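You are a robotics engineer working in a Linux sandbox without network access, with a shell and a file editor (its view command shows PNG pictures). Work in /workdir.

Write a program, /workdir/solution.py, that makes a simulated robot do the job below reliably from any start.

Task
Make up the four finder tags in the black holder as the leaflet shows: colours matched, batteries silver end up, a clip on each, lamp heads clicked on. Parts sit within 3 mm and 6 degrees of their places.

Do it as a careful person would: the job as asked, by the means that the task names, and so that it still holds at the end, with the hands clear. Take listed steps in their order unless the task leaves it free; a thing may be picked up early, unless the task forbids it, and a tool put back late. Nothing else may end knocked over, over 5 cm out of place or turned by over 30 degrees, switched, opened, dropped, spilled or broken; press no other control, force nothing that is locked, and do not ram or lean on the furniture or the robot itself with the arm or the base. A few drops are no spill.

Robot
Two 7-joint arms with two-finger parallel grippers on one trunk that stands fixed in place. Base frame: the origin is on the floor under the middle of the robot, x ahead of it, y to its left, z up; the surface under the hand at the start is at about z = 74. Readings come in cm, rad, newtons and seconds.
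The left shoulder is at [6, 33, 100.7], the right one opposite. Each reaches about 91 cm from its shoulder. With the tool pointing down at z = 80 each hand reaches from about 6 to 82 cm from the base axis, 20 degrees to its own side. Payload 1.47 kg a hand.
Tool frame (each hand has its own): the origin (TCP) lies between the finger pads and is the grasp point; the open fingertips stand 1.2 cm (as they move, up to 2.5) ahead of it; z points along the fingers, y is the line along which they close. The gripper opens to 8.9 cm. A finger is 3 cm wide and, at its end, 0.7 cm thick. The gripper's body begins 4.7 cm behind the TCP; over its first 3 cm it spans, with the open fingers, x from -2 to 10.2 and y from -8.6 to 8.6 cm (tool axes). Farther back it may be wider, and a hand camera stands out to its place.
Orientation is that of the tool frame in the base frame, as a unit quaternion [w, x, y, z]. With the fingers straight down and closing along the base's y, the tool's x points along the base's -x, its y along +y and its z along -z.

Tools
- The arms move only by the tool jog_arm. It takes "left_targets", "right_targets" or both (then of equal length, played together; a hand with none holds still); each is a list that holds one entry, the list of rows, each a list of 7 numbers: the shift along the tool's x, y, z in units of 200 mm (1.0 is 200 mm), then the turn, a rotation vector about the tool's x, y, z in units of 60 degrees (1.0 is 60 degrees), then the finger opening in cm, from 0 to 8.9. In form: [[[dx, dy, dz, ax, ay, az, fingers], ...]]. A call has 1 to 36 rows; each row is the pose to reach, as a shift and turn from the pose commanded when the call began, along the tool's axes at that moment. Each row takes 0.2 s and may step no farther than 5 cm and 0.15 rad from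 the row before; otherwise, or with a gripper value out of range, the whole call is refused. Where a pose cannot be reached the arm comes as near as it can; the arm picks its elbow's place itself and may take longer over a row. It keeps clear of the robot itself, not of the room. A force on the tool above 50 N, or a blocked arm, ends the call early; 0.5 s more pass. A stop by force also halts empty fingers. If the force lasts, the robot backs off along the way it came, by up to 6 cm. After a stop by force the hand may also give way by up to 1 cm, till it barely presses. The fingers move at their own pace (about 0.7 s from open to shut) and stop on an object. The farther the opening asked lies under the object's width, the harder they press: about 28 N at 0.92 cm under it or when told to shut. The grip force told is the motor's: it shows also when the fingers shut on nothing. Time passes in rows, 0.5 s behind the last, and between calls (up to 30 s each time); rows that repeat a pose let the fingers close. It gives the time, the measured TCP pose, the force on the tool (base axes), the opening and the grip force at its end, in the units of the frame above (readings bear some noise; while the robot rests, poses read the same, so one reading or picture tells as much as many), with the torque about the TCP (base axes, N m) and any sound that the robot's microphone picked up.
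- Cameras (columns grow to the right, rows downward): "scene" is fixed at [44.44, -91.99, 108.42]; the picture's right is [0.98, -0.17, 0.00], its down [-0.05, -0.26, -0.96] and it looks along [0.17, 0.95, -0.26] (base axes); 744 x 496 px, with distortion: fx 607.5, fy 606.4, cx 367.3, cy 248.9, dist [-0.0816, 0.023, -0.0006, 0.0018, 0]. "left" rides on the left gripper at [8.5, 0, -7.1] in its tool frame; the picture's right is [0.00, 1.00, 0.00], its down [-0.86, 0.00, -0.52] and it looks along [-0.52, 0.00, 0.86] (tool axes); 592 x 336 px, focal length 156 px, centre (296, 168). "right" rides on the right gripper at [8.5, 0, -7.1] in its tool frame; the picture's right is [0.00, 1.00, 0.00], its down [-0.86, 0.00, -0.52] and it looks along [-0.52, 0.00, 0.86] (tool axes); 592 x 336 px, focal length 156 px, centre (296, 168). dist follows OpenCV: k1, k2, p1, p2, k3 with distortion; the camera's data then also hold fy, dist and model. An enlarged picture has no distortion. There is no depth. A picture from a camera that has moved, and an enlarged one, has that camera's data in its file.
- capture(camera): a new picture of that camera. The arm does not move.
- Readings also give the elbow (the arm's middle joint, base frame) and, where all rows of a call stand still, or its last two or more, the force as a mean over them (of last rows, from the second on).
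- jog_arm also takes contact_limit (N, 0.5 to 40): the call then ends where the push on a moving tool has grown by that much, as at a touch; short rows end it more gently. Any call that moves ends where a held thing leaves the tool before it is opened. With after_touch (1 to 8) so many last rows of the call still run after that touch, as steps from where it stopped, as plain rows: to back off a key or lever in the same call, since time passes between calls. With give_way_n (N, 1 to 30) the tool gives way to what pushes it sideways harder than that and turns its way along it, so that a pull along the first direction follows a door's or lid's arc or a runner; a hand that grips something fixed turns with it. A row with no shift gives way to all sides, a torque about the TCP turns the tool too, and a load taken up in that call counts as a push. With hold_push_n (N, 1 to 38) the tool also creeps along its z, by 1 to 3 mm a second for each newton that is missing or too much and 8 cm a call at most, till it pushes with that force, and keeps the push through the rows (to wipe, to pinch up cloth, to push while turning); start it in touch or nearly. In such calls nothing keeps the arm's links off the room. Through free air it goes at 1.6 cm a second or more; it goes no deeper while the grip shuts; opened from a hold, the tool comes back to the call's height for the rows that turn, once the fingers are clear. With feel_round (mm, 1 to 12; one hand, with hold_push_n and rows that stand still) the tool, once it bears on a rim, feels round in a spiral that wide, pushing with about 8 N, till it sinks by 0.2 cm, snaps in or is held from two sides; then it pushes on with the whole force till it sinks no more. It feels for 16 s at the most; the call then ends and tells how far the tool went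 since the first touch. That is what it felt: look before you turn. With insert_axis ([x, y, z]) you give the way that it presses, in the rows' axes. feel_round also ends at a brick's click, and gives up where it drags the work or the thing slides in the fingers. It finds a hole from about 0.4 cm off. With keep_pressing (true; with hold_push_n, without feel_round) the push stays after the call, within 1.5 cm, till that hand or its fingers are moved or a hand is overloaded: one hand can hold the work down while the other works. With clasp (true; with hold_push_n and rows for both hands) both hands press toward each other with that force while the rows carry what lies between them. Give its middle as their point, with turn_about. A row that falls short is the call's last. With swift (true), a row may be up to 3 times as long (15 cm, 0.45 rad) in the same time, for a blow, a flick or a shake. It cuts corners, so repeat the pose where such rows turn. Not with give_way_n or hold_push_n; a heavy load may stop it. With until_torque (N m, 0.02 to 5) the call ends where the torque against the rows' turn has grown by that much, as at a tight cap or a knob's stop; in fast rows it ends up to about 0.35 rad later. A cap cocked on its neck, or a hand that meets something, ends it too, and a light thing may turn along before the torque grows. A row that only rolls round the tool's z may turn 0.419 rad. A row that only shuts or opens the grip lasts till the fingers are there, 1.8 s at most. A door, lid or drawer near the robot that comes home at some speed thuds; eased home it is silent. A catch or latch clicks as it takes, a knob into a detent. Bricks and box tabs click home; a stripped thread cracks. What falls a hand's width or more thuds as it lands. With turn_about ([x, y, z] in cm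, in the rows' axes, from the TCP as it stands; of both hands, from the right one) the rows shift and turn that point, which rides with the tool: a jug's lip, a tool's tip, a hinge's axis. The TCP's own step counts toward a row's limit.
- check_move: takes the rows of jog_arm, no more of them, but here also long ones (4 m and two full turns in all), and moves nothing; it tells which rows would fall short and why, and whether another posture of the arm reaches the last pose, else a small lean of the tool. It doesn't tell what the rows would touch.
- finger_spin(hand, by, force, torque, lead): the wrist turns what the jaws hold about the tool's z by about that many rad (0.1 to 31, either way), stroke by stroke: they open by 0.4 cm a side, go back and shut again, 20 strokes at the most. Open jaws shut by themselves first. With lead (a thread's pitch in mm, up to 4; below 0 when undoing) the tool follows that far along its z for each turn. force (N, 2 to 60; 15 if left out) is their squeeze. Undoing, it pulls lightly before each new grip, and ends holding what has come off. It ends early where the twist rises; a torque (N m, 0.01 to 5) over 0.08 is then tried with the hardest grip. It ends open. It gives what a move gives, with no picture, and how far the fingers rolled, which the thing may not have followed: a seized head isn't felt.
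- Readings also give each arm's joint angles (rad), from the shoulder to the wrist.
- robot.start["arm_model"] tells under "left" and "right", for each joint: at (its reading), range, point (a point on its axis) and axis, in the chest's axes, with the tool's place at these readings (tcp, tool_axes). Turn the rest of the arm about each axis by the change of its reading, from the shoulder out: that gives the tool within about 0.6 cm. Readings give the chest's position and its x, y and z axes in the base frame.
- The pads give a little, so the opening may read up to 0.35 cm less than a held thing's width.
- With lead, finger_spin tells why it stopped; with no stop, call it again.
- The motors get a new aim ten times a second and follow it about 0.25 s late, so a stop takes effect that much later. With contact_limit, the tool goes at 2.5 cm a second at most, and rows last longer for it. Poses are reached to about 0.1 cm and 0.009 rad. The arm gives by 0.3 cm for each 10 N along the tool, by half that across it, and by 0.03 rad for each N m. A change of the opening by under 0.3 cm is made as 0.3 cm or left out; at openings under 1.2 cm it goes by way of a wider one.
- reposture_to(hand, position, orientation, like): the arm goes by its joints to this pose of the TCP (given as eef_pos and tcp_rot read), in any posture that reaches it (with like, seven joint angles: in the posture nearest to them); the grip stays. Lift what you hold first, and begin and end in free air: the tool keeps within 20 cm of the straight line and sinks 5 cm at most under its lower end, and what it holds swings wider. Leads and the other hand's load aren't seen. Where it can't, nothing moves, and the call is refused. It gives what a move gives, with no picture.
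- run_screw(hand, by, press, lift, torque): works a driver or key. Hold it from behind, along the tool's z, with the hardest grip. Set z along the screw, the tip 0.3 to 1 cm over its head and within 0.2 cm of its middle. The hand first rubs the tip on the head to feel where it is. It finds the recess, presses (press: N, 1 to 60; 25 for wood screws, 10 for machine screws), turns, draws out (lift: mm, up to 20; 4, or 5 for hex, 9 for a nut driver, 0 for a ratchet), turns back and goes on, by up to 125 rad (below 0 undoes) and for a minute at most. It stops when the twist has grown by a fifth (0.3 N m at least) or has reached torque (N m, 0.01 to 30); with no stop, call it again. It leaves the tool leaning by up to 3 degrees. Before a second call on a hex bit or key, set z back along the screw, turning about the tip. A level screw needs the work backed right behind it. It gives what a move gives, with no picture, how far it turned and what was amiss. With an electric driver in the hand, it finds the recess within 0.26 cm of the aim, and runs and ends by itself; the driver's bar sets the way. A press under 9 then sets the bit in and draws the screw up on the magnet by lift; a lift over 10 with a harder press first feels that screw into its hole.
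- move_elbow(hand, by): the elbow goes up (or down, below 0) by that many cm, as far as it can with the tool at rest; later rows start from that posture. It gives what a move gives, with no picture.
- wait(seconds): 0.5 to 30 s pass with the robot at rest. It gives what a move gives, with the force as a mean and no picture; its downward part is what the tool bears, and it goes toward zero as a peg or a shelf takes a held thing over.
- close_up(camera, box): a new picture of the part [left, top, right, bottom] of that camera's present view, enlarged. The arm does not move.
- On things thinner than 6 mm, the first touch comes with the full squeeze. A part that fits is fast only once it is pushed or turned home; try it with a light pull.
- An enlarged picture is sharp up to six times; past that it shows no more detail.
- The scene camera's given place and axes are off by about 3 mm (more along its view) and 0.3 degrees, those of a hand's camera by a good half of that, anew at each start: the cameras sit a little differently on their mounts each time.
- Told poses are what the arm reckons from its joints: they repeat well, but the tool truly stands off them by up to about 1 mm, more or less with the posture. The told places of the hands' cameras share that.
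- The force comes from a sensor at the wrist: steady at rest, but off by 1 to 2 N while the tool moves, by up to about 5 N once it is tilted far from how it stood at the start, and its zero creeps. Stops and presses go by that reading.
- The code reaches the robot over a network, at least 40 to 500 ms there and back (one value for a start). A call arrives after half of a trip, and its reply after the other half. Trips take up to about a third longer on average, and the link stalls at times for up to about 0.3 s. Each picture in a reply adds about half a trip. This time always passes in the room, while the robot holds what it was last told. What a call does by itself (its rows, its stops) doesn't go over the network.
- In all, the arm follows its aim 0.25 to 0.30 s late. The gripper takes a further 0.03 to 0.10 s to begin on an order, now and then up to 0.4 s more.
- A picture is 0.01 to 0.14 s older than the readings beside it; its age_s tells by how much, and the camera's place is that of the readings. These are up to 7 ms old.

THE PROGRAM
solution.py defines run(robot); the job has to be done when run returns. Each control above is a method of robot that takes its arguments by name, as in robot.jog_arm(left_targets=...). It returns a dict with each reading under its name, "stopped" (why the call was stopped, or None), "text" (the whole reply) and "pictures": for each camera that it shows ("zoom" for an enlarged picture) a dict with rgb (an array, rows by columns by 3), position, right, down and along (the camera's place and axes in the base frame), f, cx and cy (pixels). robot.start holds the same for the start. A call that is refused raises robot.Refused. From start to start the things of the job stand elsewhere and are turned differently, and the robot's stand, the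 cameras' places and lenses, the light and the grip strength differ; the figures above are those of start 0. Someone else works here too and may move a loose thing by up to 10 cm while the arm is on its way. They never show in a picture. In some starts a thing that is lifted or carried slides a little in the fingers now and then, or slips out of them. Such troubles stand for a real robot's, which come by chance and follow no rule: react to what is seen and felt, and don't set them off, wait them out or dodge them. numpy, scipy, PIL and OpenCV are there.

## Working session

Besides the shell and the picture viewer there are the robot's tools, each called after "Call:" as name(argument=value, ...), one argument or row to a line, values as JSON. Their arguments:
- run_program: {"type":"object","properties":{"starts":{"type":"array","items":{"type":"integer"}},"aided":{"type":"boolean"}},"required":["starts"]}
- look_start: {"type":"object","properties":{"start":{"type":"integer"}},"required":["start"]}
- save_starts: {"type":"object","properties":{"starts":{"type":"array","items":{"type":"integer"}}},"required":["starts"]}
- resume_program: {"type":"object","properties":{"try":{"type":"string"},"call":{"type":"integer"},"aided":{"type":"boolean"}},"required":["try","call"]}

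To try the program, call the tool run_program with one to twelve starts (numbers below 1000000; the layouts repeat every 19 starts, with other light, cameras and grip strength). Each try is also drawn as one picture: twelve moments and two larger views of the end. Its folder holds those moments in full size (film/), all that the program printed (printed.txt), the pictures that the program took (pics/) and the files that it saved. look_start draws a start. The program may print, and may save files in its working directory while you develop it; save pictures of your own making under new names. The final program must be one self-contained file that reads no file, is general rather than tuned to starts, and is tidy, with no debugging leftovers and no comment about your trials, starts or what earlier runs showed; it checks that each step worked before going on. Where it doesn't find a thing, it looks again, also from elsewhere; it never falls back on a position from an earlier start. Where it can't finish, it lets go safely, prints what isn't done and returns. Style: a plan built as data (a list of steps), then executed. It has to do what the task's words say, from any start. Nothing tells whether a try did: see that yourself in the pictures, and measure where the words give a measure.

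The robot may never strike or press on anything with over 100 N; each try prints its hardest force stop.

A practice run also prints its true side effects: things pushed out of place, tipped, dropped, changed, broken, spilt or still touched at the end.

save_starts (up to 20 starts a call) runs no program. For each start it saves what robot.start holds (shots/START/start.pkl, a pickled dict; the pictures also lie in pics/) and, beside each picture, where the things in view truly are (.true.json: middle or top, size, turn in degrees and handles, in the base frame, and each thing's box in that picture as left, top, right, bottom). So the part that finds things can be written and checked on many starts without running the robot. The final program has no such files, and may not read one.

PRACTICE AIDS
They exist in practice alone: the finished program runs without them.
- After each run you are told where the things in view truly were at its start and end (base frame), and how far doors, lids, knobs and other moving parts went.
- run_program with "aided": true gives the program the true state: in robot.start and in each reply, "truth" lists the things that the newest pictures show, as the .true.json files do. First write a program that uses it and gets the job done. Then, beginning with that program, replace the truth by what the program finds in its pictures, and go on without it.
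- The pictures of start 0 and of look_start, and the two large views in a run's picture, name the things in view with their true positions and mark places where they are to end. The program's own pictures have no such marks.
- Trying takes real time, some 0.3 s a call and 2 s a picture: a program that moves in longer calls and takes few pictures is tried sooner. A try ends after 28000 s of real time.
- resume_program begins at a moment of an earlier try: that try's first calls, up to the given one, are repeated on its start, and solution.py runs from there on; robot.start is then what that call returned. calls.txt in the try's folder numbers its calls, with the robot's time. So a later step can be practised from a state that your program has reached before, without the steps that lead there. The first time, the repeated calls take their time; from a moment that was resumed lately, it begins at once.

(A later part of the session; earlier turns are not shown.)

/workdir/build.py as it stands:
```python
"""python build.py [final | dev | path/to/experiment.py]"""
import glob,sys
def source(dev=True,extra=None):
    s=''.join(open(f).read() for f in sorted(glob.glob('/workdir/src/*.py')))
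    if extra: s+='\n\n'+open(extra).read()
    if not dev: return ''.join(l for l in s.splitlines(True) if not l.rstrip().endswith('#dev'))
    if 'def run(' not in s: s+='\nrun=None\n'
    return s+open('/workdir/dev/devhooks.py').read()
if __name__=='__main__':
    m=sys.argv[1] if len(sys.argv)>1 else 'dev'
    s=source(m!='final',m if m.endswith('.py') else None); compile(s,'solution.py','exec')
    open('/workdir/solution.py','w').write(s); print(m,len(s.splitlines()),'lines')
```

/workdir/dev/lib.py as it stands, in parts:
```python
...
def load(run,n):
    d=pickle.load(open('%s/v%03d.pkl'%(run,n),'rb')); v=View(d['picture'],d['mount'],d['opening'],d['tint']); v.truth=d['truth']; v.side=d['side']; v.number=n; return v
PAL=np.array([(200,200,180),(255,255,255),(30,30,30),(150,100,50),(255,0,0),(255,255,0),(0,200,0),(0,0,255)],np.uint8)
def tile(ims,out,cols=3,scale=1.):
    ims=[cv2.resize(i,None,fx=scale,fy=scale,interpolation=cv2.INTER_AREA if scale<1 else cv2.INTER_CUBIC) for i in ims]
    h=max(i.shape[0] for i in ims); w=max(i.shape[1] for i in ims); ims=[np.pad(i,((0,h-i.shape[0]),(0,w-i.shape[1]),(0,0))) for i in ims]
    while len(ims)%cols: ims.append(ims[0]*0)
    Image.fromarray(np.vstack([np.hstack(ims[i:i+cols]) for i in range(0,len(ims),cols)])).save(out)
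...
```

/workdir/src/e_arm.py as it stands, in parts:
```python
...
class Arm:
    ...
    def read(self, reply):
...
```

```bash
cd /workdir && grep -v '^   #\|^   view' runs/008_start5/log.txt | cut -c1-200 | sed -n '151,400p' | grep -v '^lost\|^  weak'
```

```text
MOVE blue battery right fit 0.642 [45.80 23.06 79.80]z[0.092 0.157 -0.983]x[0.492 0.852 0.182] lean 10.000 0.900
track battery 0.526 [0.759 0.380 73.00] [0.057 -0.102 0.021] 0.966
track battery 0.517 [0.815 0.340 82.32] [0.021 0.005 0.046] 0.236
  setting 0.395 22
load battery 0.548 [0.512 0.328 112.57] [-0.076 -0.013 0.552] [0.620 16.56 -0.158]
base blue barrel 0.848 [0.838 0.882 103.71] [-0.043 -0.011 0.031] [-0.532 -0.550 57.29]
  setting 0.003 22
load battery 0.613 [0.421 0.010 120.63] [-0.108 0.010 -0.105] [-0.424 -10.26 -0.045]
  start error [0.019 0.038 -0.093] 0.428
  short 0.038 [-0.015 -0.056 0.037] [-0.100 -0.200 0.200]
verify battery 0.203 [0.482 0.100 17.75] [-0.013 0.019 -0.007] [-0.156 -0.069 -0.099]
   truth [{'name': 'battery', 'centre': [57.0, -8.3, 79.6], 'size': [1.0, 1.0, 4.4], 'yaw': -130.0, 'tilt': 0, 'foot_top_z': [77.4, 81.8]}]
inspect clip 0.841 [42.62 1.174 74.88]z[-0.639 -0.227 0.735]x[0.693 0.244 0.678]
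MOVE red clip right fit 2.560 [41.91 0.921 76.95]z[0.255 0.092 -0.963]x[-0.908 -0.320 -0.271] lean 27.000 0.900
track clip 0.872 [0.850 0.909 189.09] [0.094 -0.044 0.019] 1.228
track clip 0.630 [0.823 0.489 211.98] [-0.021 0.012 -0.020] 0.959
  setting 0.157 0
load clip 0.529 [0.251 -0.541 193.11] [-0.519 -0.006 -0.221] [0.121 -20.72 0.096]
base red barrel 0.515 [0.528 0.515 109.29] [-0.045 -0.012 -0.009] [-0.105 -1.005 57.29]
  setting 0.629 0
load clip 0.792 [0.737 0.864 193.58] [0.382 -0.013 0.087] [0.176 11.27 0.420]
TROUBLE the right arm fell short
load clip 0.732 [0.614 0.886 189.89] [0.069 0.004 0.004] [0.226 -0.846 -0.606]
inspect clip 0.903 [38.17 24.02 74.86]z[0.676 -0.051 0.735]x[-0.734 0.047 0.678]
MOVE red clip right fit 1.567 [38.43 23.99 77.00]z[-0.011 0.006 -1.000]x[0.998 -0.069 -0.012] lean 42.000 0.900
track clip 0.861 [0.827 0.909 200.72] [-0.013 0.010 0.011] 0.146
track clip 0.570 [0.709 0.466 189.45] [0.008 -0.055 0.045] 0.512
  setting 0.467 0
load clip 0.846 [0.830 0.875 190.89] [0.036 0.013 0.020] [-0.848 0.024 0.244]
base red barrel 0.790 [0.909 0.706 104.00] [0.068 0.062 0.070] [0.292 -0.263 57.29]
  setting 0.452 0
load clip 0.847 [0.832 0.875 190.90] [0.001 0.001 0.001] [-0.165 0.009 0.078]
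  start error [0.010 -0.064 -0.004] 0.483
  short -0.044 [0.025 0.033 -0.044] [-0.500 -0.400 3.100]
verify clip 0.851 [0.814 0.909 141.25] [-0.023 -0.043 0.015] [-1.618 -0.410 -0.833]
   truth [{'name': 'parcel clip', 'centre': [56.9, 10.3, 78.7], 'size': [2.6, 2.9, 3.1], 'yaw': -91.0, 'tilt': 0, 'foot_top_z': [77.2, 80.3]}]
inspect clip 0.851 [59.82 -18.73 74.83]z[0.139 -0.664 0.735]x[-0.161 0.717 0.678]
MOVE yellow clip right fit 1.757 [59.86 -18.99 76.97]z[0.005 0.013 -1.000]x[0.213 -0.977 -0.012] lean 42.000 0.900
track clip 0.861 [0.828 0.909 202.65] [0.058 0.052 0.057] 0.443
track clip 0.684 [0.761 0.625 189.49] [-0.031 -0.032 -0.006] 0.927
  setting 0.537 0
load clip 0.765 [0.809 0.734 191.21] [-0.030 0.023 -0.023] [-1.417 0.008 0.529]
base yellow barrel 0.893 [0.931 0.882 101.00] [-0.020 0.008 0.084] [0.075 -0.275 57.30]
  setting 0.585 0
load clip 0.756 [0.819 0.709 191.23] [0.001 0.002 -0.000] [-0.009 0.023 -0.122]
  start error [0.013 -0.003 0.022] 0.237
  short -0.097 [0.046 -0.017 -0.098] [-0.900 -0.100 3.400]
verify clip 0.878 [0.866 0.909 141.81] [0.009 -0.067 -0.088] [-0.798 -0.645 -0.568]
   truth [{'name': 'parcel clip', 'centre': [56.9, 4.0, 78.7], 'size': [2.6, 2.9, 3.1], 'yaw': -91.0, 'tilt': 0, 'foot_top_z': [77.2, 80.3]}]
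inspect clip 0.907 [36.60 16.46 74.87]z[0.635 0.228 0.738]x[-0.692 -0.255 0.675]
MOVE green clip right fit 1.697 [36.85 16.54 77.01]z[-0.009 0.001 -1.000]x[0.940 0.342 -0.008] lean 42.000 0.900
track clip 0.872 [0.848 0.909 201.21] [-0.013 -0.050 -0.001] 0.435
track clip 0.590 [0.740 0.477 189.09] [-0.029 -0.020 0.025] 1.268
  setting 0.630 0
load clip 0.789 [0.823 0.769 190.88] [0.077 0.005 0.015] [-1.191 0.461 0.573]
base green barrel 0.589 [0.934 0.382 99.00] [0.024 -0.006 0.063] [-0.097 -0.036 57.30]
  setting 0.661 0
load clip 0.776 [0.833 0.734 191.03] [-0.001 0.001 -0.001] [-0.046 -0.063 -0.083]
  start error [-0.036 0.091 -0.084] 0.330
  short -0.044 [0.029 0.009 -0.044] [-0.900 -0.200 3.600]
verify clip 0.860 [0.832 0.909 136.49] [-0.058 -0.048 -0.032] [0.492 0.980 -0.818]
   truth [{'name': 'parcel clip', 'centre': [57.0, -2.2, 78.7], 'size': [2.6, 2.9, 3.1], 'yaw': -92.0, 'tilt': 0, 'foot_top_z': [77.2, 80.3]}]
  not easy 16.866 [np.float64(16.4)]
  not easy 16.866 [np.float64(16.4)]
inspect clip 0.873 [32.04 -22.91 74.85]z[0.156 -0.659 0.736]x[-0.171 0.716 0.677]
  not easy 16.328 [np.float64(15.8)]
MOVE blue clip right fit 16.328 [32.43 -23.12 76.96]z[-0.174 -0.013 -0.985]x[0.040 -0.999 0.006] lean 42.000 0.900
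track clip 0.860 [0.826 0.909 201.58] [0.072 0.071 0.033] 0.600
track clip 0.865 [0.837 0.909 189.37] [-0.021 0.008 0.002] 0.624
  setting 0.523 0
load clip 0.863 [0.833 0.909 180.33] [0.014 0.012 0.017] [0.727 -0.142 -1.062]
base blue barrel 0.794 [0.882 0.735 107.00] [0.025 0.007 0.088] [-0.087 -0.163 57.30]
  setting 0.504 0
load clip 0.874 [0.855 0.909 180.30] [0.002 0.001 -0.001] [0.011 0.050 -0.061]
  start error [-0.030 0.009 -0.042] 0.287
  short -0.053 [0.036 0.021 -0.053] [-0.600 0.100 3.200]
verify clip 0.878 [0.866 0.909 139.37] [0.001 -0.028 -0.029] [-1.285 -0.914 -0.639]
   truth [{'name': 'parcel clip', 'centre': [56.9, -8.4, 78.7], 'size': [2.6, 2.9, 3.1], 'yaw': -91.0, 'tilt': 0, 'foot_top_z': [77.2, 80.3]}]
  not easy 19.419 [np.float64(1.1)]
MOVE yellow yellow lamp head right fit 4.090 [39.35 -24.71 77.11]z[0.118 -0.172 -0.978]x[-0.554 0.806 -0.209] lean 80.000 0.900
track yellow lamp head 0.735 [0.909 0.607 144.58] [0.149 -0.135 0.124] 0.339
track yellow lamp head 0.712 [0.900 0.575 138.15] [-0.004 0.015 0.056] 0.289
  setting 2.270 9
load yellow lamp head 0.639 [0.529 0.150 127.84] [0.054 -0.010 0.010] [-0.137 0.024 -0.864]
base yellow barrel 0.761 [0.804 0.762 53.05] [0.030 0.008 0.004] [-0.048 -0.448 57.29]
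  setting 2.319 9
load yellow lamp head 0.642 [0.502 0.325 137.43] [-0.000 -0.001 -0.001] [0.009 0.009 0.122]
  start error [-0.022 0.037 0.042] 0.331
  short 0.071 [0.037 -0.010 0.071] [-0.100 0.200 1.600]
  short after push -1.179 [0.246 0.120 -1.178] [-3.770 -1.470 20.78]
verify yellow lamp head 0.578 [0.861 0.399 102.23] [0.196 -0.038 -0.155] [-0.688 -1.430 -0.551]
   truth [{'name': 'lamp head', 'centre': [57.1, 4.1, 82.5], 'size': [2.6, 2.6, 4.2], 'yaw': 134.0, 'tilt': 0, 'foot_top_z': [80.3, 84.6]}]
MOVE green green lamp head right fit 4.506 [34.92 -14.14 77.14]z[-0.197 0.056 -0.979]x[0.941 -0.268 -0.204] lean 80.000 0.900
track green lamp head 0.790 [0.944 0.675 145.00] [0.036 -0.080 0.123] 0.407
track green lamp head 0.528 [0.911 0.312 141.03] [0.029 -0.015 0.013] 0.118
  setting 3.267 11
load green lamp head 0.592 [0.485 0.275 124.13] [-0.160 -0.018 -0.155] [-0.340 -28.88 -1.719]
base green barrel 0.700 [0.951 0.636 12.78] [-0.014 0.009 0.003] [0.108 -0.151 57.30]
  setting inf 0
TROUBLE the green lamp head can't be fitted as it is held
load green lamp head 0.678 [0.243 0.300 47.00] [0.216 0.005 0.158] [-0.264 29.27 0.991]
inspect green lamp head 0.882 [35.85 9.752 75.36]z[0.999 0.004 -0.036]x[0.036 0.000 0.999]
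MOVE green green lamp head right fit 3.816 [39.06 9.766 77.22]z[-0.531 -0.002 -0.848]x[0.848 0.004 -0.531] lean 60.000 0.900
track green lamp head 0.714 [0.933 0.558 143.25] [0.020 0.003 0.046] 0.113
track green lamp head 0.483 [0.897 0.267 114.95] [-0.020 -0.001 -0.005] 0.168
  setting 1.526 19
load green lamp head 0.573 [0.517 0.166 131.06] [0.103 0.003 0.076] [-0.005 -2.191 -0.015]
base green barrel 0.594 [0.779 0.556 13.28] [0.021 -0.058 -0.001] [0.062 -0.344 57.29]
  setting 1.624 10
load green lamp head 0.546 [0.427 0.125 132.63] [-0.003 -0.002 0.006] [0.006 -0.013 -0.003]
  start error [-0.037 -0.062 0.022] 0.326
  short 0.142 [0.094 0.042 0.142] [-0.400 0.400 1.100]
  short after push -1.617 [0.243 0.102 -1.617] [-3.410 -1.560 19.81]
verify green lamp head 0.569 [0.862 0.386 103.37] [-0.016 0.140 -0.004] [-0.276 -0.262 -0.081]
   truth [{'name': 'lamp head', 'centre': [57.1, -2.0, 82.5], 'size': [2.6, 2.6, 4.2], 'yaw': 162.0, 'tilt': 0, 'foot_top_z': [80.3, 84.6]}]
MOVE blue blue lamp head left fit 4.776 [38.50 -20.56 77.12]z[0.133 0.155 -0.979]x[-0.638 -0.743 -0.205] lean 80.000 0.900
track blue lamp head 0.765 [0.886 0.675 145.21] [0.136 -0.069 0.074] 0.478
track blue lamp head 0.756 [0.934 0.625 138.72] [-0.036 0.015 0.019] 0.018
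  setting 2.840 13
load blue lamp head 0.529 [0.479 0.300 130.52] [-0.156 0.007 -0.219] [-0.439 -31.22 -2.260]
base blue barrel 0.595 [0.861 0.545 9.244] [-0.048 -0.036 -0.001] [-0.191 -0.026 57.30]
  setting inf 0
TROUBLE the blue lamp head can't be fitted as it is held
load blue lamp head 0.660 [0.196 0.250 53.60] [0.185 -0.004 0.215] [-0.493 31.43 1.908]
inspect blue lamp head 0.883 [34.80 -7.603 75.26]z[0.999 -0.011 -0.041]x[0.041 -0.001 0.999]
MOVE blue blue lamp head left fit 4.063 [38.07 -7.639 77.04]z[-0.380 0.004 -0.925]x[0.925 -0.010 -0.380] lean 70.000 0.900
track blue lamp head 0.708 [0.889 0.575 144.98] [0.009 -0.006 0.025] 0.172
track blue lamp head 0.454 [0.889 0.238 130.66] [0.004 -0.027 0.037] 0.105
  setting 1.671 13
load blue lamp head 0.660 [0.778 0.575 117.14] [0.090 -0.012 -0.044] [-0.252 0.639 -1.223]
base blue barrel 0.487 [0.623 0.400 60.12] [-0.053 -0.004 -0.003] [-0.428 -0.056 57.29]
  setting 1.651 13
load blue lamp head 0.605 [0.394 0.325 133.78] [-0.003 0.003 0.002] [-0.008 -0.037 -0.069]
  start error [0.051 -0.085 0.008] 0.346
  short 0.607 [0.054 0.004 0.608] [0.400 -0.800 2.000]
  short after push -1.314 [0.260 -0.056 -1.312] [0.010 -0.140 12.10]
verify blue lamp head 0.666 [0.880 0.517 121.67] [0.176 0.125 -0.108] [-0.060 0.481 -0.023]
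   truth [{'name': 'lamp head', 'centre': [57.1, -8.2, 82.5], 'size': [2.6, 2.6, 4.2], 'yaw': -177.0, 'tilt': 0, 'foot_top_z': [80.3, 84.6]}]
  not easy 19.919 [np.float64(1.6)]
MOVE red red lamp head right aside 2.121 [55.07 -23.19 77.17]z[0.007 0.032 -0.999]x[-0.217 -0.976 -0.032] lean 90.000 0.900
track red lamp head 0.779 [0.855 0.725 132.51] [0.176 0.049 0.030] 1.916
track red lamp head 0.691 [0.848 0.575 144.97] [0.001 -0.056 0.089] 0.275
load red lamp head 0.657 [0.767 0.575 131.00] [0.065 -0.006 -0.044] [-0.004 1.493 -0.598]
inspect red lamp head 0.914 [36.72 8.408 75.35]z[0.505 0.862 -0.035]x[0.018 0.030 0.999]
MOVE red red lamp head right fit 3.514 [38.20 10.93 77.25]z[-0.105 -0.180 -0.978]x[0.494 0.844 -0.208] lean 80.000 0.900
track red lamp head 0.766 [0.888 0.675 144.58] [-0.000 -0.060 0.003] 0.128
track red lamp head 0.717 [0.954 0.550 138.82] [-0.003 -0.010 0.045] 0.176
  setting 2.254 10
load red lamp head 0.561 [0.528 0.275 134.04] [-0.141 0.001 -0.226] [-0.292 -46.97 -0.945]
base red barrel 0.635 [0.845 0.571 15.05] [-0.018 -0.009 -0.002] [0.176 -0.477 57.29]
  setting inf 0
TROUBLE the red lamp head can't be fitted as it is held
TROUBLE there is no way to put the red lamp head down
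TROUBLE there is no way to put the red lamp head down
TROUBLE there is no way to put the red lamp head down
TROUBLE there is no way to put the red lamp head down
TROUBLE there is no way to put the red lamp head down
TROUBLE there is no way to put the red lamp head down
real seconds 755.423 cpu 121.445
```

```bash
cd /workdir && tail -12 runs/008_start8/log.txt | cut -c1-400; grep -n "hold_push" runs/008_start5/log.txt | cut -c1-600
```

```text
   view 14 f 585
inspect clip 0.305 [50.79 36.15 74.61]z[-0.005 -0.008 -1.000]x[0.098 -0.995 0.007]
lost clip
   #30 jog l 3  t 47.600 [42.73, 40.53, 92.89] w 2.380 g 0.100 F [-0.9, -0.4, -1.1] q [-0.12, -0.44, -0.19, 2.66, 0.27, 0.7, -1.02]  
   #31 rep l 0  t 50.900 [62.05, -14.23, 92.92] w 2.380 g 0.000 F [-0.7, -0.3, -0.2] q [0.81, 0.69, -0.03, 1.34, -0.56, 0.78, 1.13]  
   #32 jog l 4  t 52.400 [62.18, -14.31, 84.13] w 2.380 g 0.000 F [-0.7, -0.1, -0.2] q [0.83, 0.81, -0.08, 1.39, -0.62, 0.61, 1.24]  
   view 15 f 696
   #34 jog l 4  t 54.400 [62.17, -14.18, 92.98] w 2.380 g 0.100 F [-0.4, 0.2, -0.1] q [0.81, 0.68, -0.03, 1.34, -0.56, 0.76, 1.13]  
   #35 rep l 0  t 57.500 [25.03, 54.94, 102.05] w 2.380 g 0.000 F [0.1, -0.1, -0.2] q [-0.87, -0.65, 0.01, 2.46, 0.0, 1.34, -0.86]  
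   #36 rep r 0  t 60.200 [65.59, -16.23, 103.3] w 8.890 g 0.100 F [0.1, -0.2, 0.0] q [0.26, 0.56, 0.02, 1.08, -0.01, 1.52, 0.28]  
   #37 jog r 7  t 61.500 [71.18, -14.8, 99.49] w 8.890 g 0.000 F [0.5, 0.2, -0.4] q [0.27, 1.04, 0.01, 0.36, -0.0, 1.75, 0.27]  right hand out of reach, approached as far as the arm can: row 3 (row 3: the arm is stretched; short by 2.9 cm and 0.0 rad)
real seconds 48.400 cpu 17.377
653:   #406 jog r 10 {'hold_push_n': 30, 'insert_axis': [-0.9827460466918188, 0.006836428922824856, 0.18483363046584642]} t 721.000 [55.84, 5.55, 81.98] w 2.550 g 23.900 F [-5.7, -1.7, 28.9] q [1.3, 1.17, -0.42, 1.21, -0.94, 1.45, 2.29]  heard: snap
719:   #447 jog r 10 {'hold_push_n': 30, 'insert_axis': [-0.8843849344066773, 0.00821381397310324, 0.4666859983484747]} t 802.700 [55.46, -1.08, 81.77] w 2.520 g 25.000 F [-2.1, -1.7, 18.3] q [0.96, 0.63, -0.08, 1.89, -1.38, 1.06, 2.45]  heard: snap
786:   #489 jog l 10 {'hold_push_n': 30, 'insert_axis': [-0.9364801084233286, 0.01978287932870926, 0.3501623112399389], 'feel_round': 3} t 888.800 [55.32, -8.94, 82.15] w 2.520 g 24.100 F [-0.1, -1.0, 3.2] q [1.72, 1.12, -0.92, 1.72, -1.0, 0.71, 2.35] stopped in row 10 (left hand): it sank and bears again, or is held from two sides; the commanded pose is now the measured one the left tool went since the first touch: [0.19, -0.04, -1.89] | heard: snap | stopped in row 10 (left hand): it sank and bears again, or is held from two sides; the commanded pose is now the measured one
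```

```bash
cd /workdir && grep -B1 '^load' runs/008_start5/log.txt | grep -v '^--' | cut -c1-60 | awk '/view/{v=$2} /^load/{print v, $0}' | tr '\n' ';' ; cat > dev/show.py <<'E'
exec(open('/workdir/dev/lib.py').read())
run=sys.argv[1]; mode=sys.argv[2]; ims=[]
for n in map(int,sys.argv[3:]):
    v=load(run,n); im=v.rgb.copy(); cv2.putText(im,str(n),(4,16),0,.55,(0,255,255),2); ims.append(im)
    if 'p' in mode:
        p=PAL[v.paints]; p[v.blind]=p[v.blind]//2+(60,0,60); ims.append(p)
tile(ims,'/workdir/tmp/show.png',cols=int(mode[-1]),scale=1 if mode[-1]=='2' else 0.8 if mode[-1]=='3' else 0.66)
E
```

```text
60 load red barrel 0.890 [0.878 0.918 173.66] [0.066 0.006 -0.0;61 load red barrel 0.886 [0.868 0.918 182.10] [0.014 -0.001 -0.;66 load yellow barrel 0.891 [0.924 0.878 141.31] [0.093 0.005 0;67 load yellow barrel 0.884 [0.909 0.878 146.44] [0.010 -0.003 ;72 load green barrel 0.896 [0.888 0.918 174.35] [0.113 0.003 0.;73 load green barrel 0.899 [0.895 0.918 183.05] [0.016 -0.001 -;78 load blue barrel 0.905 [0.907 0.918 173.99] [0.074 0.004 0.0;79 load blue barrel 0.898 [0.893 0.918 183.46] [0.015 -0.004 -0;84 load battery 0.627 [0.549 -0.042 110.85] [-1.442 -0.000 -0.2;85 load battery 0.710 [0.568 0.236 86.45] [1.217 -0.006 0.818] ;90 load battery 0.539 [0.476 -0.006 106.51] [-1.590 -0.003 -0.1;91 load battery 0.548 [0.759 0.150 113.81] [0.345 0.030 -0.179];96 load battery 0.520 [0.510 0.071 114.27] [-1.603 0.001 -0.088;97 load battery 0.701 [0.756 0.456 114.82] [1.517 0.004 0.427] ;102 load battery 0.548 [0.512 0.328 112.57] [-0.076 -0.013 0.552;103 load battery 0.613 [0.421 0.010 120.63] [-0.108 0.010 -0.105;110 load clip 0.529 [0.251 -0.541 193.11] [-0.519 -0.006 -0.221];111 load clip 0.792 [0.737 0.864 193.58] [0.382 -0.013 0.087] [0;112 load clip 0.732 [0.614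 0.886 189.89] [0.069 0.004 0.004] [0.;118 load clip 0.846 [0.830 0.875 190.89] [0.036 0.013 0.020] [-0;119 load clip 0.847 [0.832 0.875 190.90] [0.001 0.001 0.001] [-0;126 load clip 0.765 [0.809 0.734 191.21] [-0.030 0.023 -0.023] [;127 load clip 0.756 [0.819 0.709 191.23] [0.001 0.002 -0.000] [-;134 load clip 0.789 [0.823 0.769 190.88] [0.077 0.005 0.015] [-1;135 load clip 0.776 [0.833 0.734 191.03] [-0.001 0.001 -0.001] [;142 load clip 0.863 [0.833 0.909 180.33] [0.014 0.012 0.017] [0.;143 load clip 0.874 [0.855 0.909 180.30] [0.002 0.001 -0.001] [0;148 load yellow lamp head 0.639 [0.529 0.150 127.84] [0.054 -0.0;149 load yellow lamp head 0.642 [0.502 0.325 137.43] [-0.000 -0.;154 load green lamp head 0.592 [0.485 0.275 124.13] [-0.160 -0.0;155 load green lamp head 0.678 [0.243 0.300 47.00] [0.216 0.005 ;161 load green lamp head 0.573 [0.517 0.166 131.06] [0.103 0.003;162 load green lamp head 0.546 [0.427 0.125 132.63] [-0.003 -0.0;167 load blue lamp head 0.529 [0.479 0.300 130.52] [-0.156 0.007;168 load blue lamp head 0.660 [0.196 0.250 53.60] [0.185 -0.004 ;174 load blue lamp head 0.660 [0.778 0.575 117.14] [0.090 -0.012;175 load blue lamp head 0.605 [0.394 0.325 133.78] [-0.003 0.003;180 load red lamp head 0.657 [0.767 0.575 131.00] [0.065 -0.006 ;186 load red lamp head 0.561 [0.528 0.275 134.04] [-0.141 0.001 ;
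```

```bash
cd /workdir && python dev/show.py runs/008_start5 p4 84 85 90 91 110 118 148 149 154 186
```

```text
(no output)
```

View /workdir/tmp/show.png

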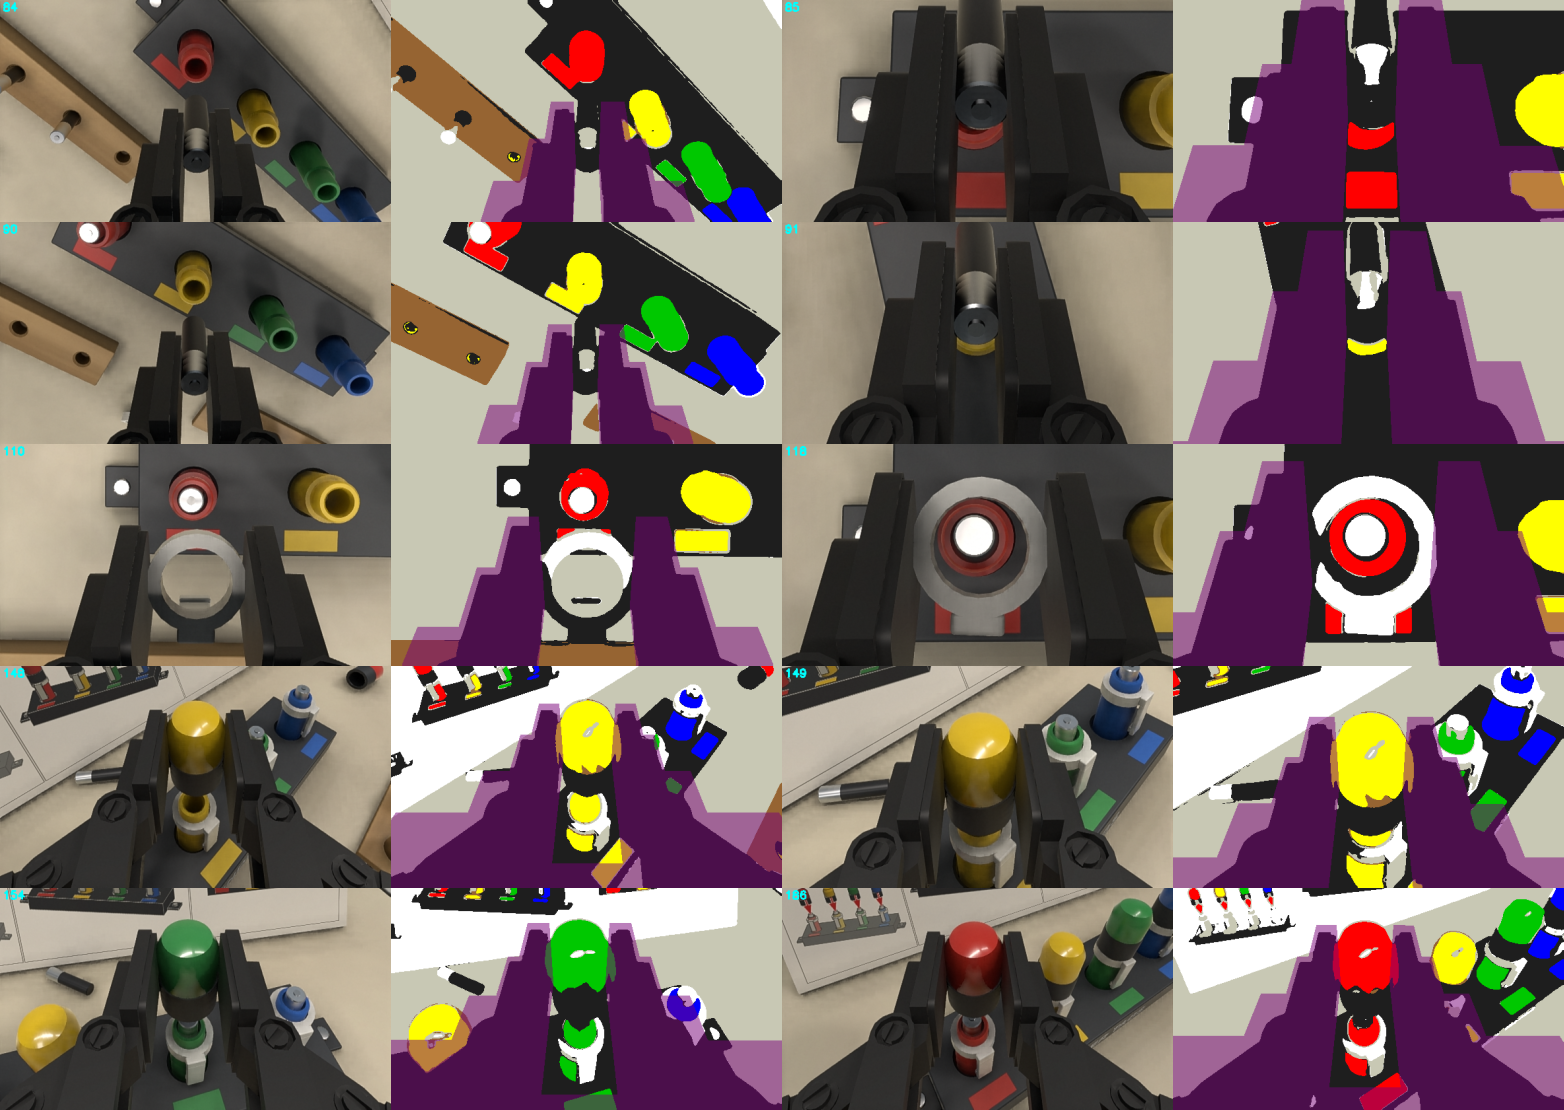

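```bash
cd /workdir && grep -n -B7 "TROUBLE the right arm fell" runs/008_start5/log.txt | cut -c1-330; sed -n '648,658p' runs/008_start5/log.txt | cut -c1-250; python dev/show.py runs/008_start5 p4 4 6 7 8 9 11
```

```text
460-load clip 0.529 [0.251 -0.541 193.11] [-0.519 -0.006 -0.221] [0.121 -20.72 0.096]
461-base red barrel 0.515 [0.528 0.515 109.29] [-0.045 -0.012 -0.009] [-0.105 -1.005 57.29]
462-  setting 0.629 0
463-   #291 jog r 5  t 518.400 [55.67, 10.06, 85.25] w 2.590 g 24.600 F [-0.3, -0.5, 4.3] q [1.72, 0.9, -1.02, 1.96, 0.08, 0.12, 1.03]  
464-   view 111 f 935
465-load clip 0.792 [0.737 0.864 193.58] [0.382 -0.013 0.087] [0.176 11.27 0.420]
466-   #293 jog r 7  t 521.000 [55.75, 10.07, 83.93] w 2.590 g 24.200 F [0.2, -0.3, 0.1] q [1.52, 0.77, -0.82, 1.86, 0.09, 0.31, 0.87]  
467:TROUBLE the right arm fell short
   #403 jog r 3  t 714.300 [55.57, 5.46, 84.16] w 2.550 g 23.400 F [0.0, -0.1, 0.4] q [1.31, 1.1, -0.42, 1.26, -0.94, 1.45, 2.27]  
   #404 jog r 2  t 715.500 [55.57, 5.46, 84.19] w 2.550 g 24.000 F [0.0, 0.2, 0.4] q [1.31, 1.1, -0.42, 1.26, -0.94, 1.45, 2.27]  
  start error [-0.022 0.037 0.042] 0.331
   #405 jog r 9 {'contact_limit': 4} t 718.200 [55.63, 5.42, 83.23] w 2.550 g 24.600 F [-0.1, 0.2, 1.6] q [1.3, 1.1, -0.42, 1.27, -0.94, 1.43, 2.27] stopped in row 9 (right hand): the force on the tool changed by as much as was asked; the commanded p
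  short 0.071 [0.037 -0.010 0.071] [-0.100 0.200 1.600]
   #406 jog r 10 {'hold_push_n': 30, 'insert_axis': [-0.9827460466918188, 0.006836428922824856, 0.18483363046584642]} t 721.000 [55.84, 5.55, 81.98] w 2.550 g 23.900 F [-5.7, -1.7, 28.9] q [1.3, 1.17, -0.42, 1.21, -0.94, 1.45, 2.29]  heard: snap
  short after push -1.179 [0.246 0.120 -1.178] [-3.770 -1.470 20.78]
   #407 jog r 2  t 723.300 [55.75, 5.49, 82.05] w 3.360 g 0.100 F [-0.1, -0.1, 1.4] q [1.3, 1.16, -0.42, 1.22, -0.94, 1.46, 2.29]  
   #408 jog r 6  t 725.200 [55.75, 5.38, 85.6] w 3.390 g 0.100 F [-0.5, 0.0, 0.2] q [1.31, 1.06, -0.43, 1.29, -0.95, 1.44, 2.25]  
   view 150 f 453
verify yellow lamp head 0.578 [0.861 0.399 102.23] [0.196 -0.038 -0.155] [-0.688 -1.430 -0.551]
```

View /workdir/tmp/show.png

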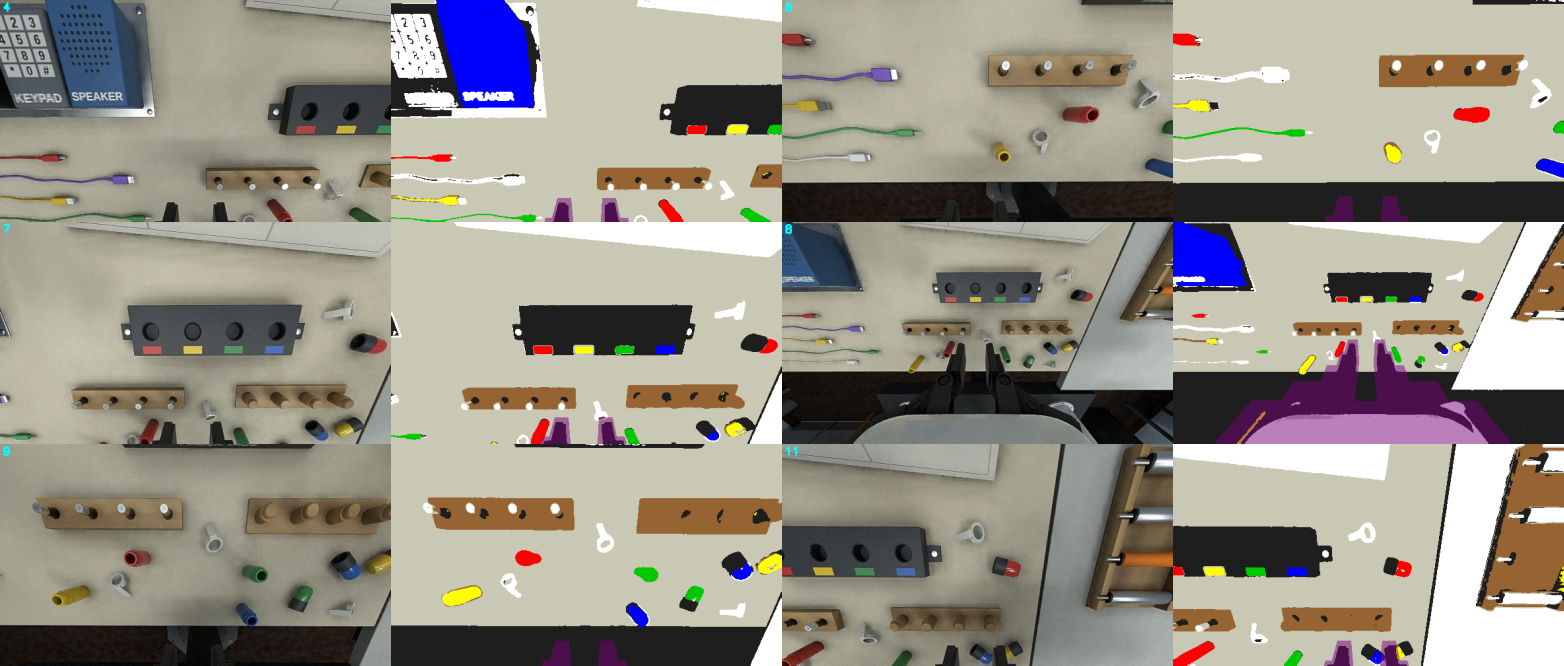

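```bash
cd /workdir && sed -n '403,407p' runs/008_start5/calls.txt | cut -c1-200; cat > solution.py <<'E'
import numpy as np
from scipy.spatial.transform import Rotation as R
def run(robot):
    r=robot.start
    def mv(dz,w=1.6,n=2,**kw):
        Rm=R.from_quat(np.roll(r['right_tcp_rot'],-1)).as_matrix(); d=Rm.T@np.array([0,0,dz])/20
        return robot.jog_arm(right_targets=[[[*d.tolist(),0,0,0,w]]*n],**kw)
    def show(r):
        ex=[l for l in r['text'].split('\n') if not l.startswith(('left_', 'right_', 'chest', 'time', 'truth', 'left joints', 'right joints'))]
        print(r['right_eef_pos'],r['right_contact_force'],r['right_opening'],r['right_grip_force'],ex)
    show(r)
    for k in range(16):
        r=mv(-0.06); show(r)
    r=mv(0,w=3.4,n=3); show(r)
    c=robot.capture(camera='right'); print([t for t in c['truth'] if abs(t['centre'][1]-4.1)<1 and abs(t['centre'][0]-57)<1])
E
```

```text
403 714.3 s jog_arm
404 715.5 s jog_arm
405 718.2 s jog_arm
406 721.0 s jog_arm
407 723.3 s jog_arm
```

Call:
resume_program(
  try="008_start5",
  call=405,
  aided=true,
)

```text
start 5: the program ran to its end; ended at 740 s after 18 calls; force stops 0; side effects: none; picture: runs/009_start5/film.png
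truly, at the start (base frame, cm): tag barrel middle [40.4, 12.1, 77.2], turned 89.0 degrees; battery middle [46.1, 23.3, 76.7], turned -90.0 degrees; parcel clip middle [43.3, 1.4, 74.4], turned 109.0 degrees; tag barrel middle [35.0, 23.1, 77.2], turned -152.0 degrees; battery middle [46.1, 18.1, 76.7], turned -90.0 degrees; parcel clip middle [36.0, 16.2, 74.4], turned -70.0 degrees; tag barrel middle [38.4, -4.9, 77.2], turned -129.0 degrees; battery middle [46.1, 12.9, 76.7], turned -90.0 degrees; parcel clip middle [59.7, -18.0, 74.4], turned -168.0 degrees; tag barrel middle [32.0, -4.4, 77.2], turned 1.0 degrees; battery middle [46.1, 7.7, 76.7], turned -90.0 degrees; parcel clip middle [32.0, -22.2, 74.4], turned -167.0 degrees; lamp head middle [55.1, -23.8, 75.3], turned -102.0 degrees; lamp head middle [40.0, -25.4, 75.3], turned 125.0 degrees; lamp head middle [34.3, -14.0, 75.3], turned -16.0 degrees; lamp head middle [39.2, -20.0, 75.3], turned -130.0 degrees
truly, at the end (base frame, cm): tag barrel middle [57.1, 10.3, 77.8], turned 84.0 degrees; battery middle [57.0, -8.3, 79.6], turned -130.0 degrees; parcel clip middle [56.9, 10.3, 78.7], turned -91.0 degrees; tag barrel middle [57.2, 4.1, 77.8], turned 178.0 degrees; battery middle [57.2, -2.1, 79.6], turned -148.0 degrees; parcel clip middle [57.0, -2.2, 78.7], turned -92.0 degrees; tag barrel middle [57.1, -2.1, 77.8], turned -144.0 degrees; battery middle [66.6, 5.9, 74.5], turned 142.0 degrees; parcel clip middle [57.0, 4.1, 78.7], turned -92.0 degrees; tag barrel middle [57.1, -8.3, 77.8], turned -14.0 degrees; battery middle [57.1, 10.3, 79.6], turned -143.0 degrees; parcel clip middle [56.9, -8.4, 78.7], turned -91.0 degrees; lamp head middle [55.1, -23.8, 75.3], turned -102.0 degrees;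 lamp head middle [57.2, 4.1, 82.6], turned 135.0 degrees; lamp head middle [34.3, -14.0, 75.3], turned -16.0 degrees; lamp head middle [39.2, -20.0, 75.3], turned -130.0 degrees
[55.63, 5.4, 83.25] [-0.1, 0.2, 1.6] 2.55 23.0 ["stopped in row 9 (right hand): the force on the tool changed by as much as was asked; the commanded pose now lies on the row's line, as far along as the tool got"]
[55.64, 5.41, 83.24] [-0.2, 0.1, 2.8] 2.55 24.2 []
[55.64, 5.41, 83.24] [0.0, 0.1, 2.8] 2.55 23.9 []
[55.67, 5.43, 83.23] [-0.6, 0.1, 4.7] 2.55 24.2 []
[55.63, 5.41, 83.23] [0.0, 0.3, 4.6] 2.55 23.8 []
[55.68, 5.44, 83.22] [-0.5, 0.0, 5.9] 2.55 23.2 []
[55.67, 5.44, 83.21] [-0.7, -0.1, 7.3] 2.55 23.8 []
[55.67, 5.44, 83.21] [-0.3, 0.0, 7.4] 2.55 23.6 []
[55.68, 5.46, 83.2] [-0.4, -0.2, 8.6] 2.55 24.3 []
[55.68, 5.46, 83.19] [-0.5, 0.0, 8.5] 2.55 23.5 []
[55.72, 5.48, 83.19] [-0.7, -0.3, 9.8] 2.55 23.3 []
[55.73, 5.48, 83.19] [-0.7, 0.0, 10.0] 2.55 24.1 []
[55.71, 5.47, 83.18] [-0.3, 0.0, 11.3] 2.55 23.8 []
[55.79, 5.51, 83.16] [-1.0, 0.0, 13.0] 2.55 23.5 []
[55.8, 5.51, 83.16] [-0.9, 0.1, 12.7] 2.55 23.3 []
[55.81, 5.52, 83.15] [-0.9, -0.3, 14.4] 2.55 23.5 []
[55.81, 5.52, 83.14] [-1.0, -0.1, 14.4] 2.55 24.3 []
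[55.77, 5.52, 83.2] [-0.1, -0.2, 0.2] 3.39 0.0 []
[{'name': 'tag barrel', 'centre': [57.2, 4.1, 77.8], 'size': [2.2, 2.2, 6.4], 'yaw': 178.0, 'tilt': 0, 'foot_top_z': [74.6, 81.0]}, {'name': 'parcel clip', 'centre': [57.0, 4.1, 78.7], 'size': [2.6, 2.9, 3.1], 'yaw': -92.0, 'tilt': 0, 'foot_top_z': [77.2, 80.3]}, {'name': 'lamp head', 'centre': [57.2, 4.1, 82.6], 'size': [2.6, 2.6, 4.2], 'yaw': 135.0, 'tilt': 0, 'foot_top_z': [80.5, 84.7]}]
```

```bash
cd /workdir && python - <<'E'
s=open('solution.py').read()
s=s.replace("    for k in range(16):\n        r=mv(-0.06); show(r)","    r=mv(-0.8,n=3); show(r)\n    for k in range(12):\n        r=mv(-0.1); show(r)\n        if 'snap' in r['text']: break")
open('solution.py','w').write(s)
E
```

```text
(no output)
```

Call:
resume_program(
  try="008_start5",
  call=405,
  aided=true,
)

```text
start 5: the program ran to its end; ended at 726 s after 6 calls; force stops 0; side effects: none; picture: runs/010_start5/film.png
truly, at the start (base frame, cm): tag barrel middle [40.4, 12.1, 77.2], turned 89.0 degrees; battery middle [46.1, 23.3, 76.7], turned -90.0 degrees; parcel clip middle [43.3, 1.4, 74.4], turned 109.0 degrees; tag barrel middle [35.0, 23.1, 77.2], turned -152.0 degrees; battery middle [46.1, 18.1, 76.7], turned -90.0 degrees; parcel clip middle [36.0, 16.2, 74.4], turned -70.0 degrees; tag barrel middle [38.4, -4.9, 77.2], turned -129.0 degrees; battery middle [46.1, 12.9, 76.7], turned -90.0 degrees; parcel clip middle [59.7, -18.0, 74.4], turned -168.0 degrees; tag barrel middle [32.0, -4.4, 77.2], turned 1.0 degrees; battery middle [46.1, 7.7, 76.7], turned -90.0 degrees; parcel clip middle [32.0, -22.2, 74.4], turned -167.0 degrees; lamp head middle [55.1, -23.8, 75.3], turned -102.0 degrees; lamp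 head middle [40.0, -25.4, 75.3], turned 125.0 degrees; lamp head middle [34.3, -14.0, 75.3], turned -16.0 degrees; lamp head middle [39.2, -20.0, 75.3], turned -130.0 degrees
truly, at the end (base frame, cm): tag barrel middle [57.1, 10.3, 77.8], turned 84.0 degrees; battery middle [57.0, -8.3, 79.6], turned -130.0 degrees; parcel clip middle [56.9, 10.3, 78.7], turned -91.0 degrees; tag barrel middle [57.2, 4.1, 77.8], turned 178.0 degrees; battery middle [57.2, -2.1, 79.6], turned -148.0 degrees; parcel clip middle [57.0, -2.2, 78.7], turned -92.0 degrees; tag barrel middle [57.1, -2.1, 77.8], turned -144.0 degrees; battery middle [66.6, 5.9, 74.5], turned 142.0 degrees; parcel clip middle [57.0, 4.1, 78.7], turned -91.0 degrees; tag barrel middle [57.1, -8.3, 77.8], turned -14.0 degrees; battery middle [57.1, 10.3, 79.6], turned -143.0 degrees; parcel clip middle [56.9, -8.4, 78.7], turned -91.0 degrees; lamp head middle [55.1, -23.8, 75.3], turned -102.0 degrees; lamp head middle [57.2, 4.1, 82.5], turned 135.0 degrees; lamp head middle [34.3, -14.0, 75.3], turned -16.0 degrees; lamp head middle [39.2, -20.0, 75.3], turned -130.0 degrees
[55.63, 5.4, 83.25] [-0.1, 0.2, 1.6] 2.55 23.0 ["stopped in row 9 (right hand): the force on the tool changed by as much as was asked; the commanded pose now lies on the row's line, as far along as the tool got"]
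[55.72, 5.48, 83.17] [-1.1, -0.4, 12.2] 2.55 23.9 []
[55.79, 5.49, 83.15] [-1.5, -0.1, 14.1] 2.55 23.5 []
[55.81, 5.49, 83.15] [-0.9, -0.3, 13.9] 2.55 23.7 []
[55.77, 5.5, 83.07] [-2.0, -0.5, 15.6] 2.55 23.9 ['heard: snap']
[55.74, 5.5, 83.1] [-0.2, 0.1, 0.2] 3.39 0.1 []
[{'name': 'tag barrel', 'centre': [57.2, 4.1, 77.8], 'size': [2.2, 2.2, 6.4], 'yaw': 178.0, 'tilt': 0, 'foot_top_z': [74.6, 81.0]}, {'name': 'parcel clip', 'centre': [57.0, 4.1, 78.7], 'size': [2.6, 2.9, 3.1], 'yaw': -91.0, 'tilt': 0, 'foot_top_z': [77.2, 80.3]}, {'name': 'lamp head', 'centre': [57.2, 4.1, 82.5], 'size': [2.6, 2.6, 4.2], 'yaw': 135.0, 'tilt': 0, 'foot_top_z': [80.3, 84.6]}]
```

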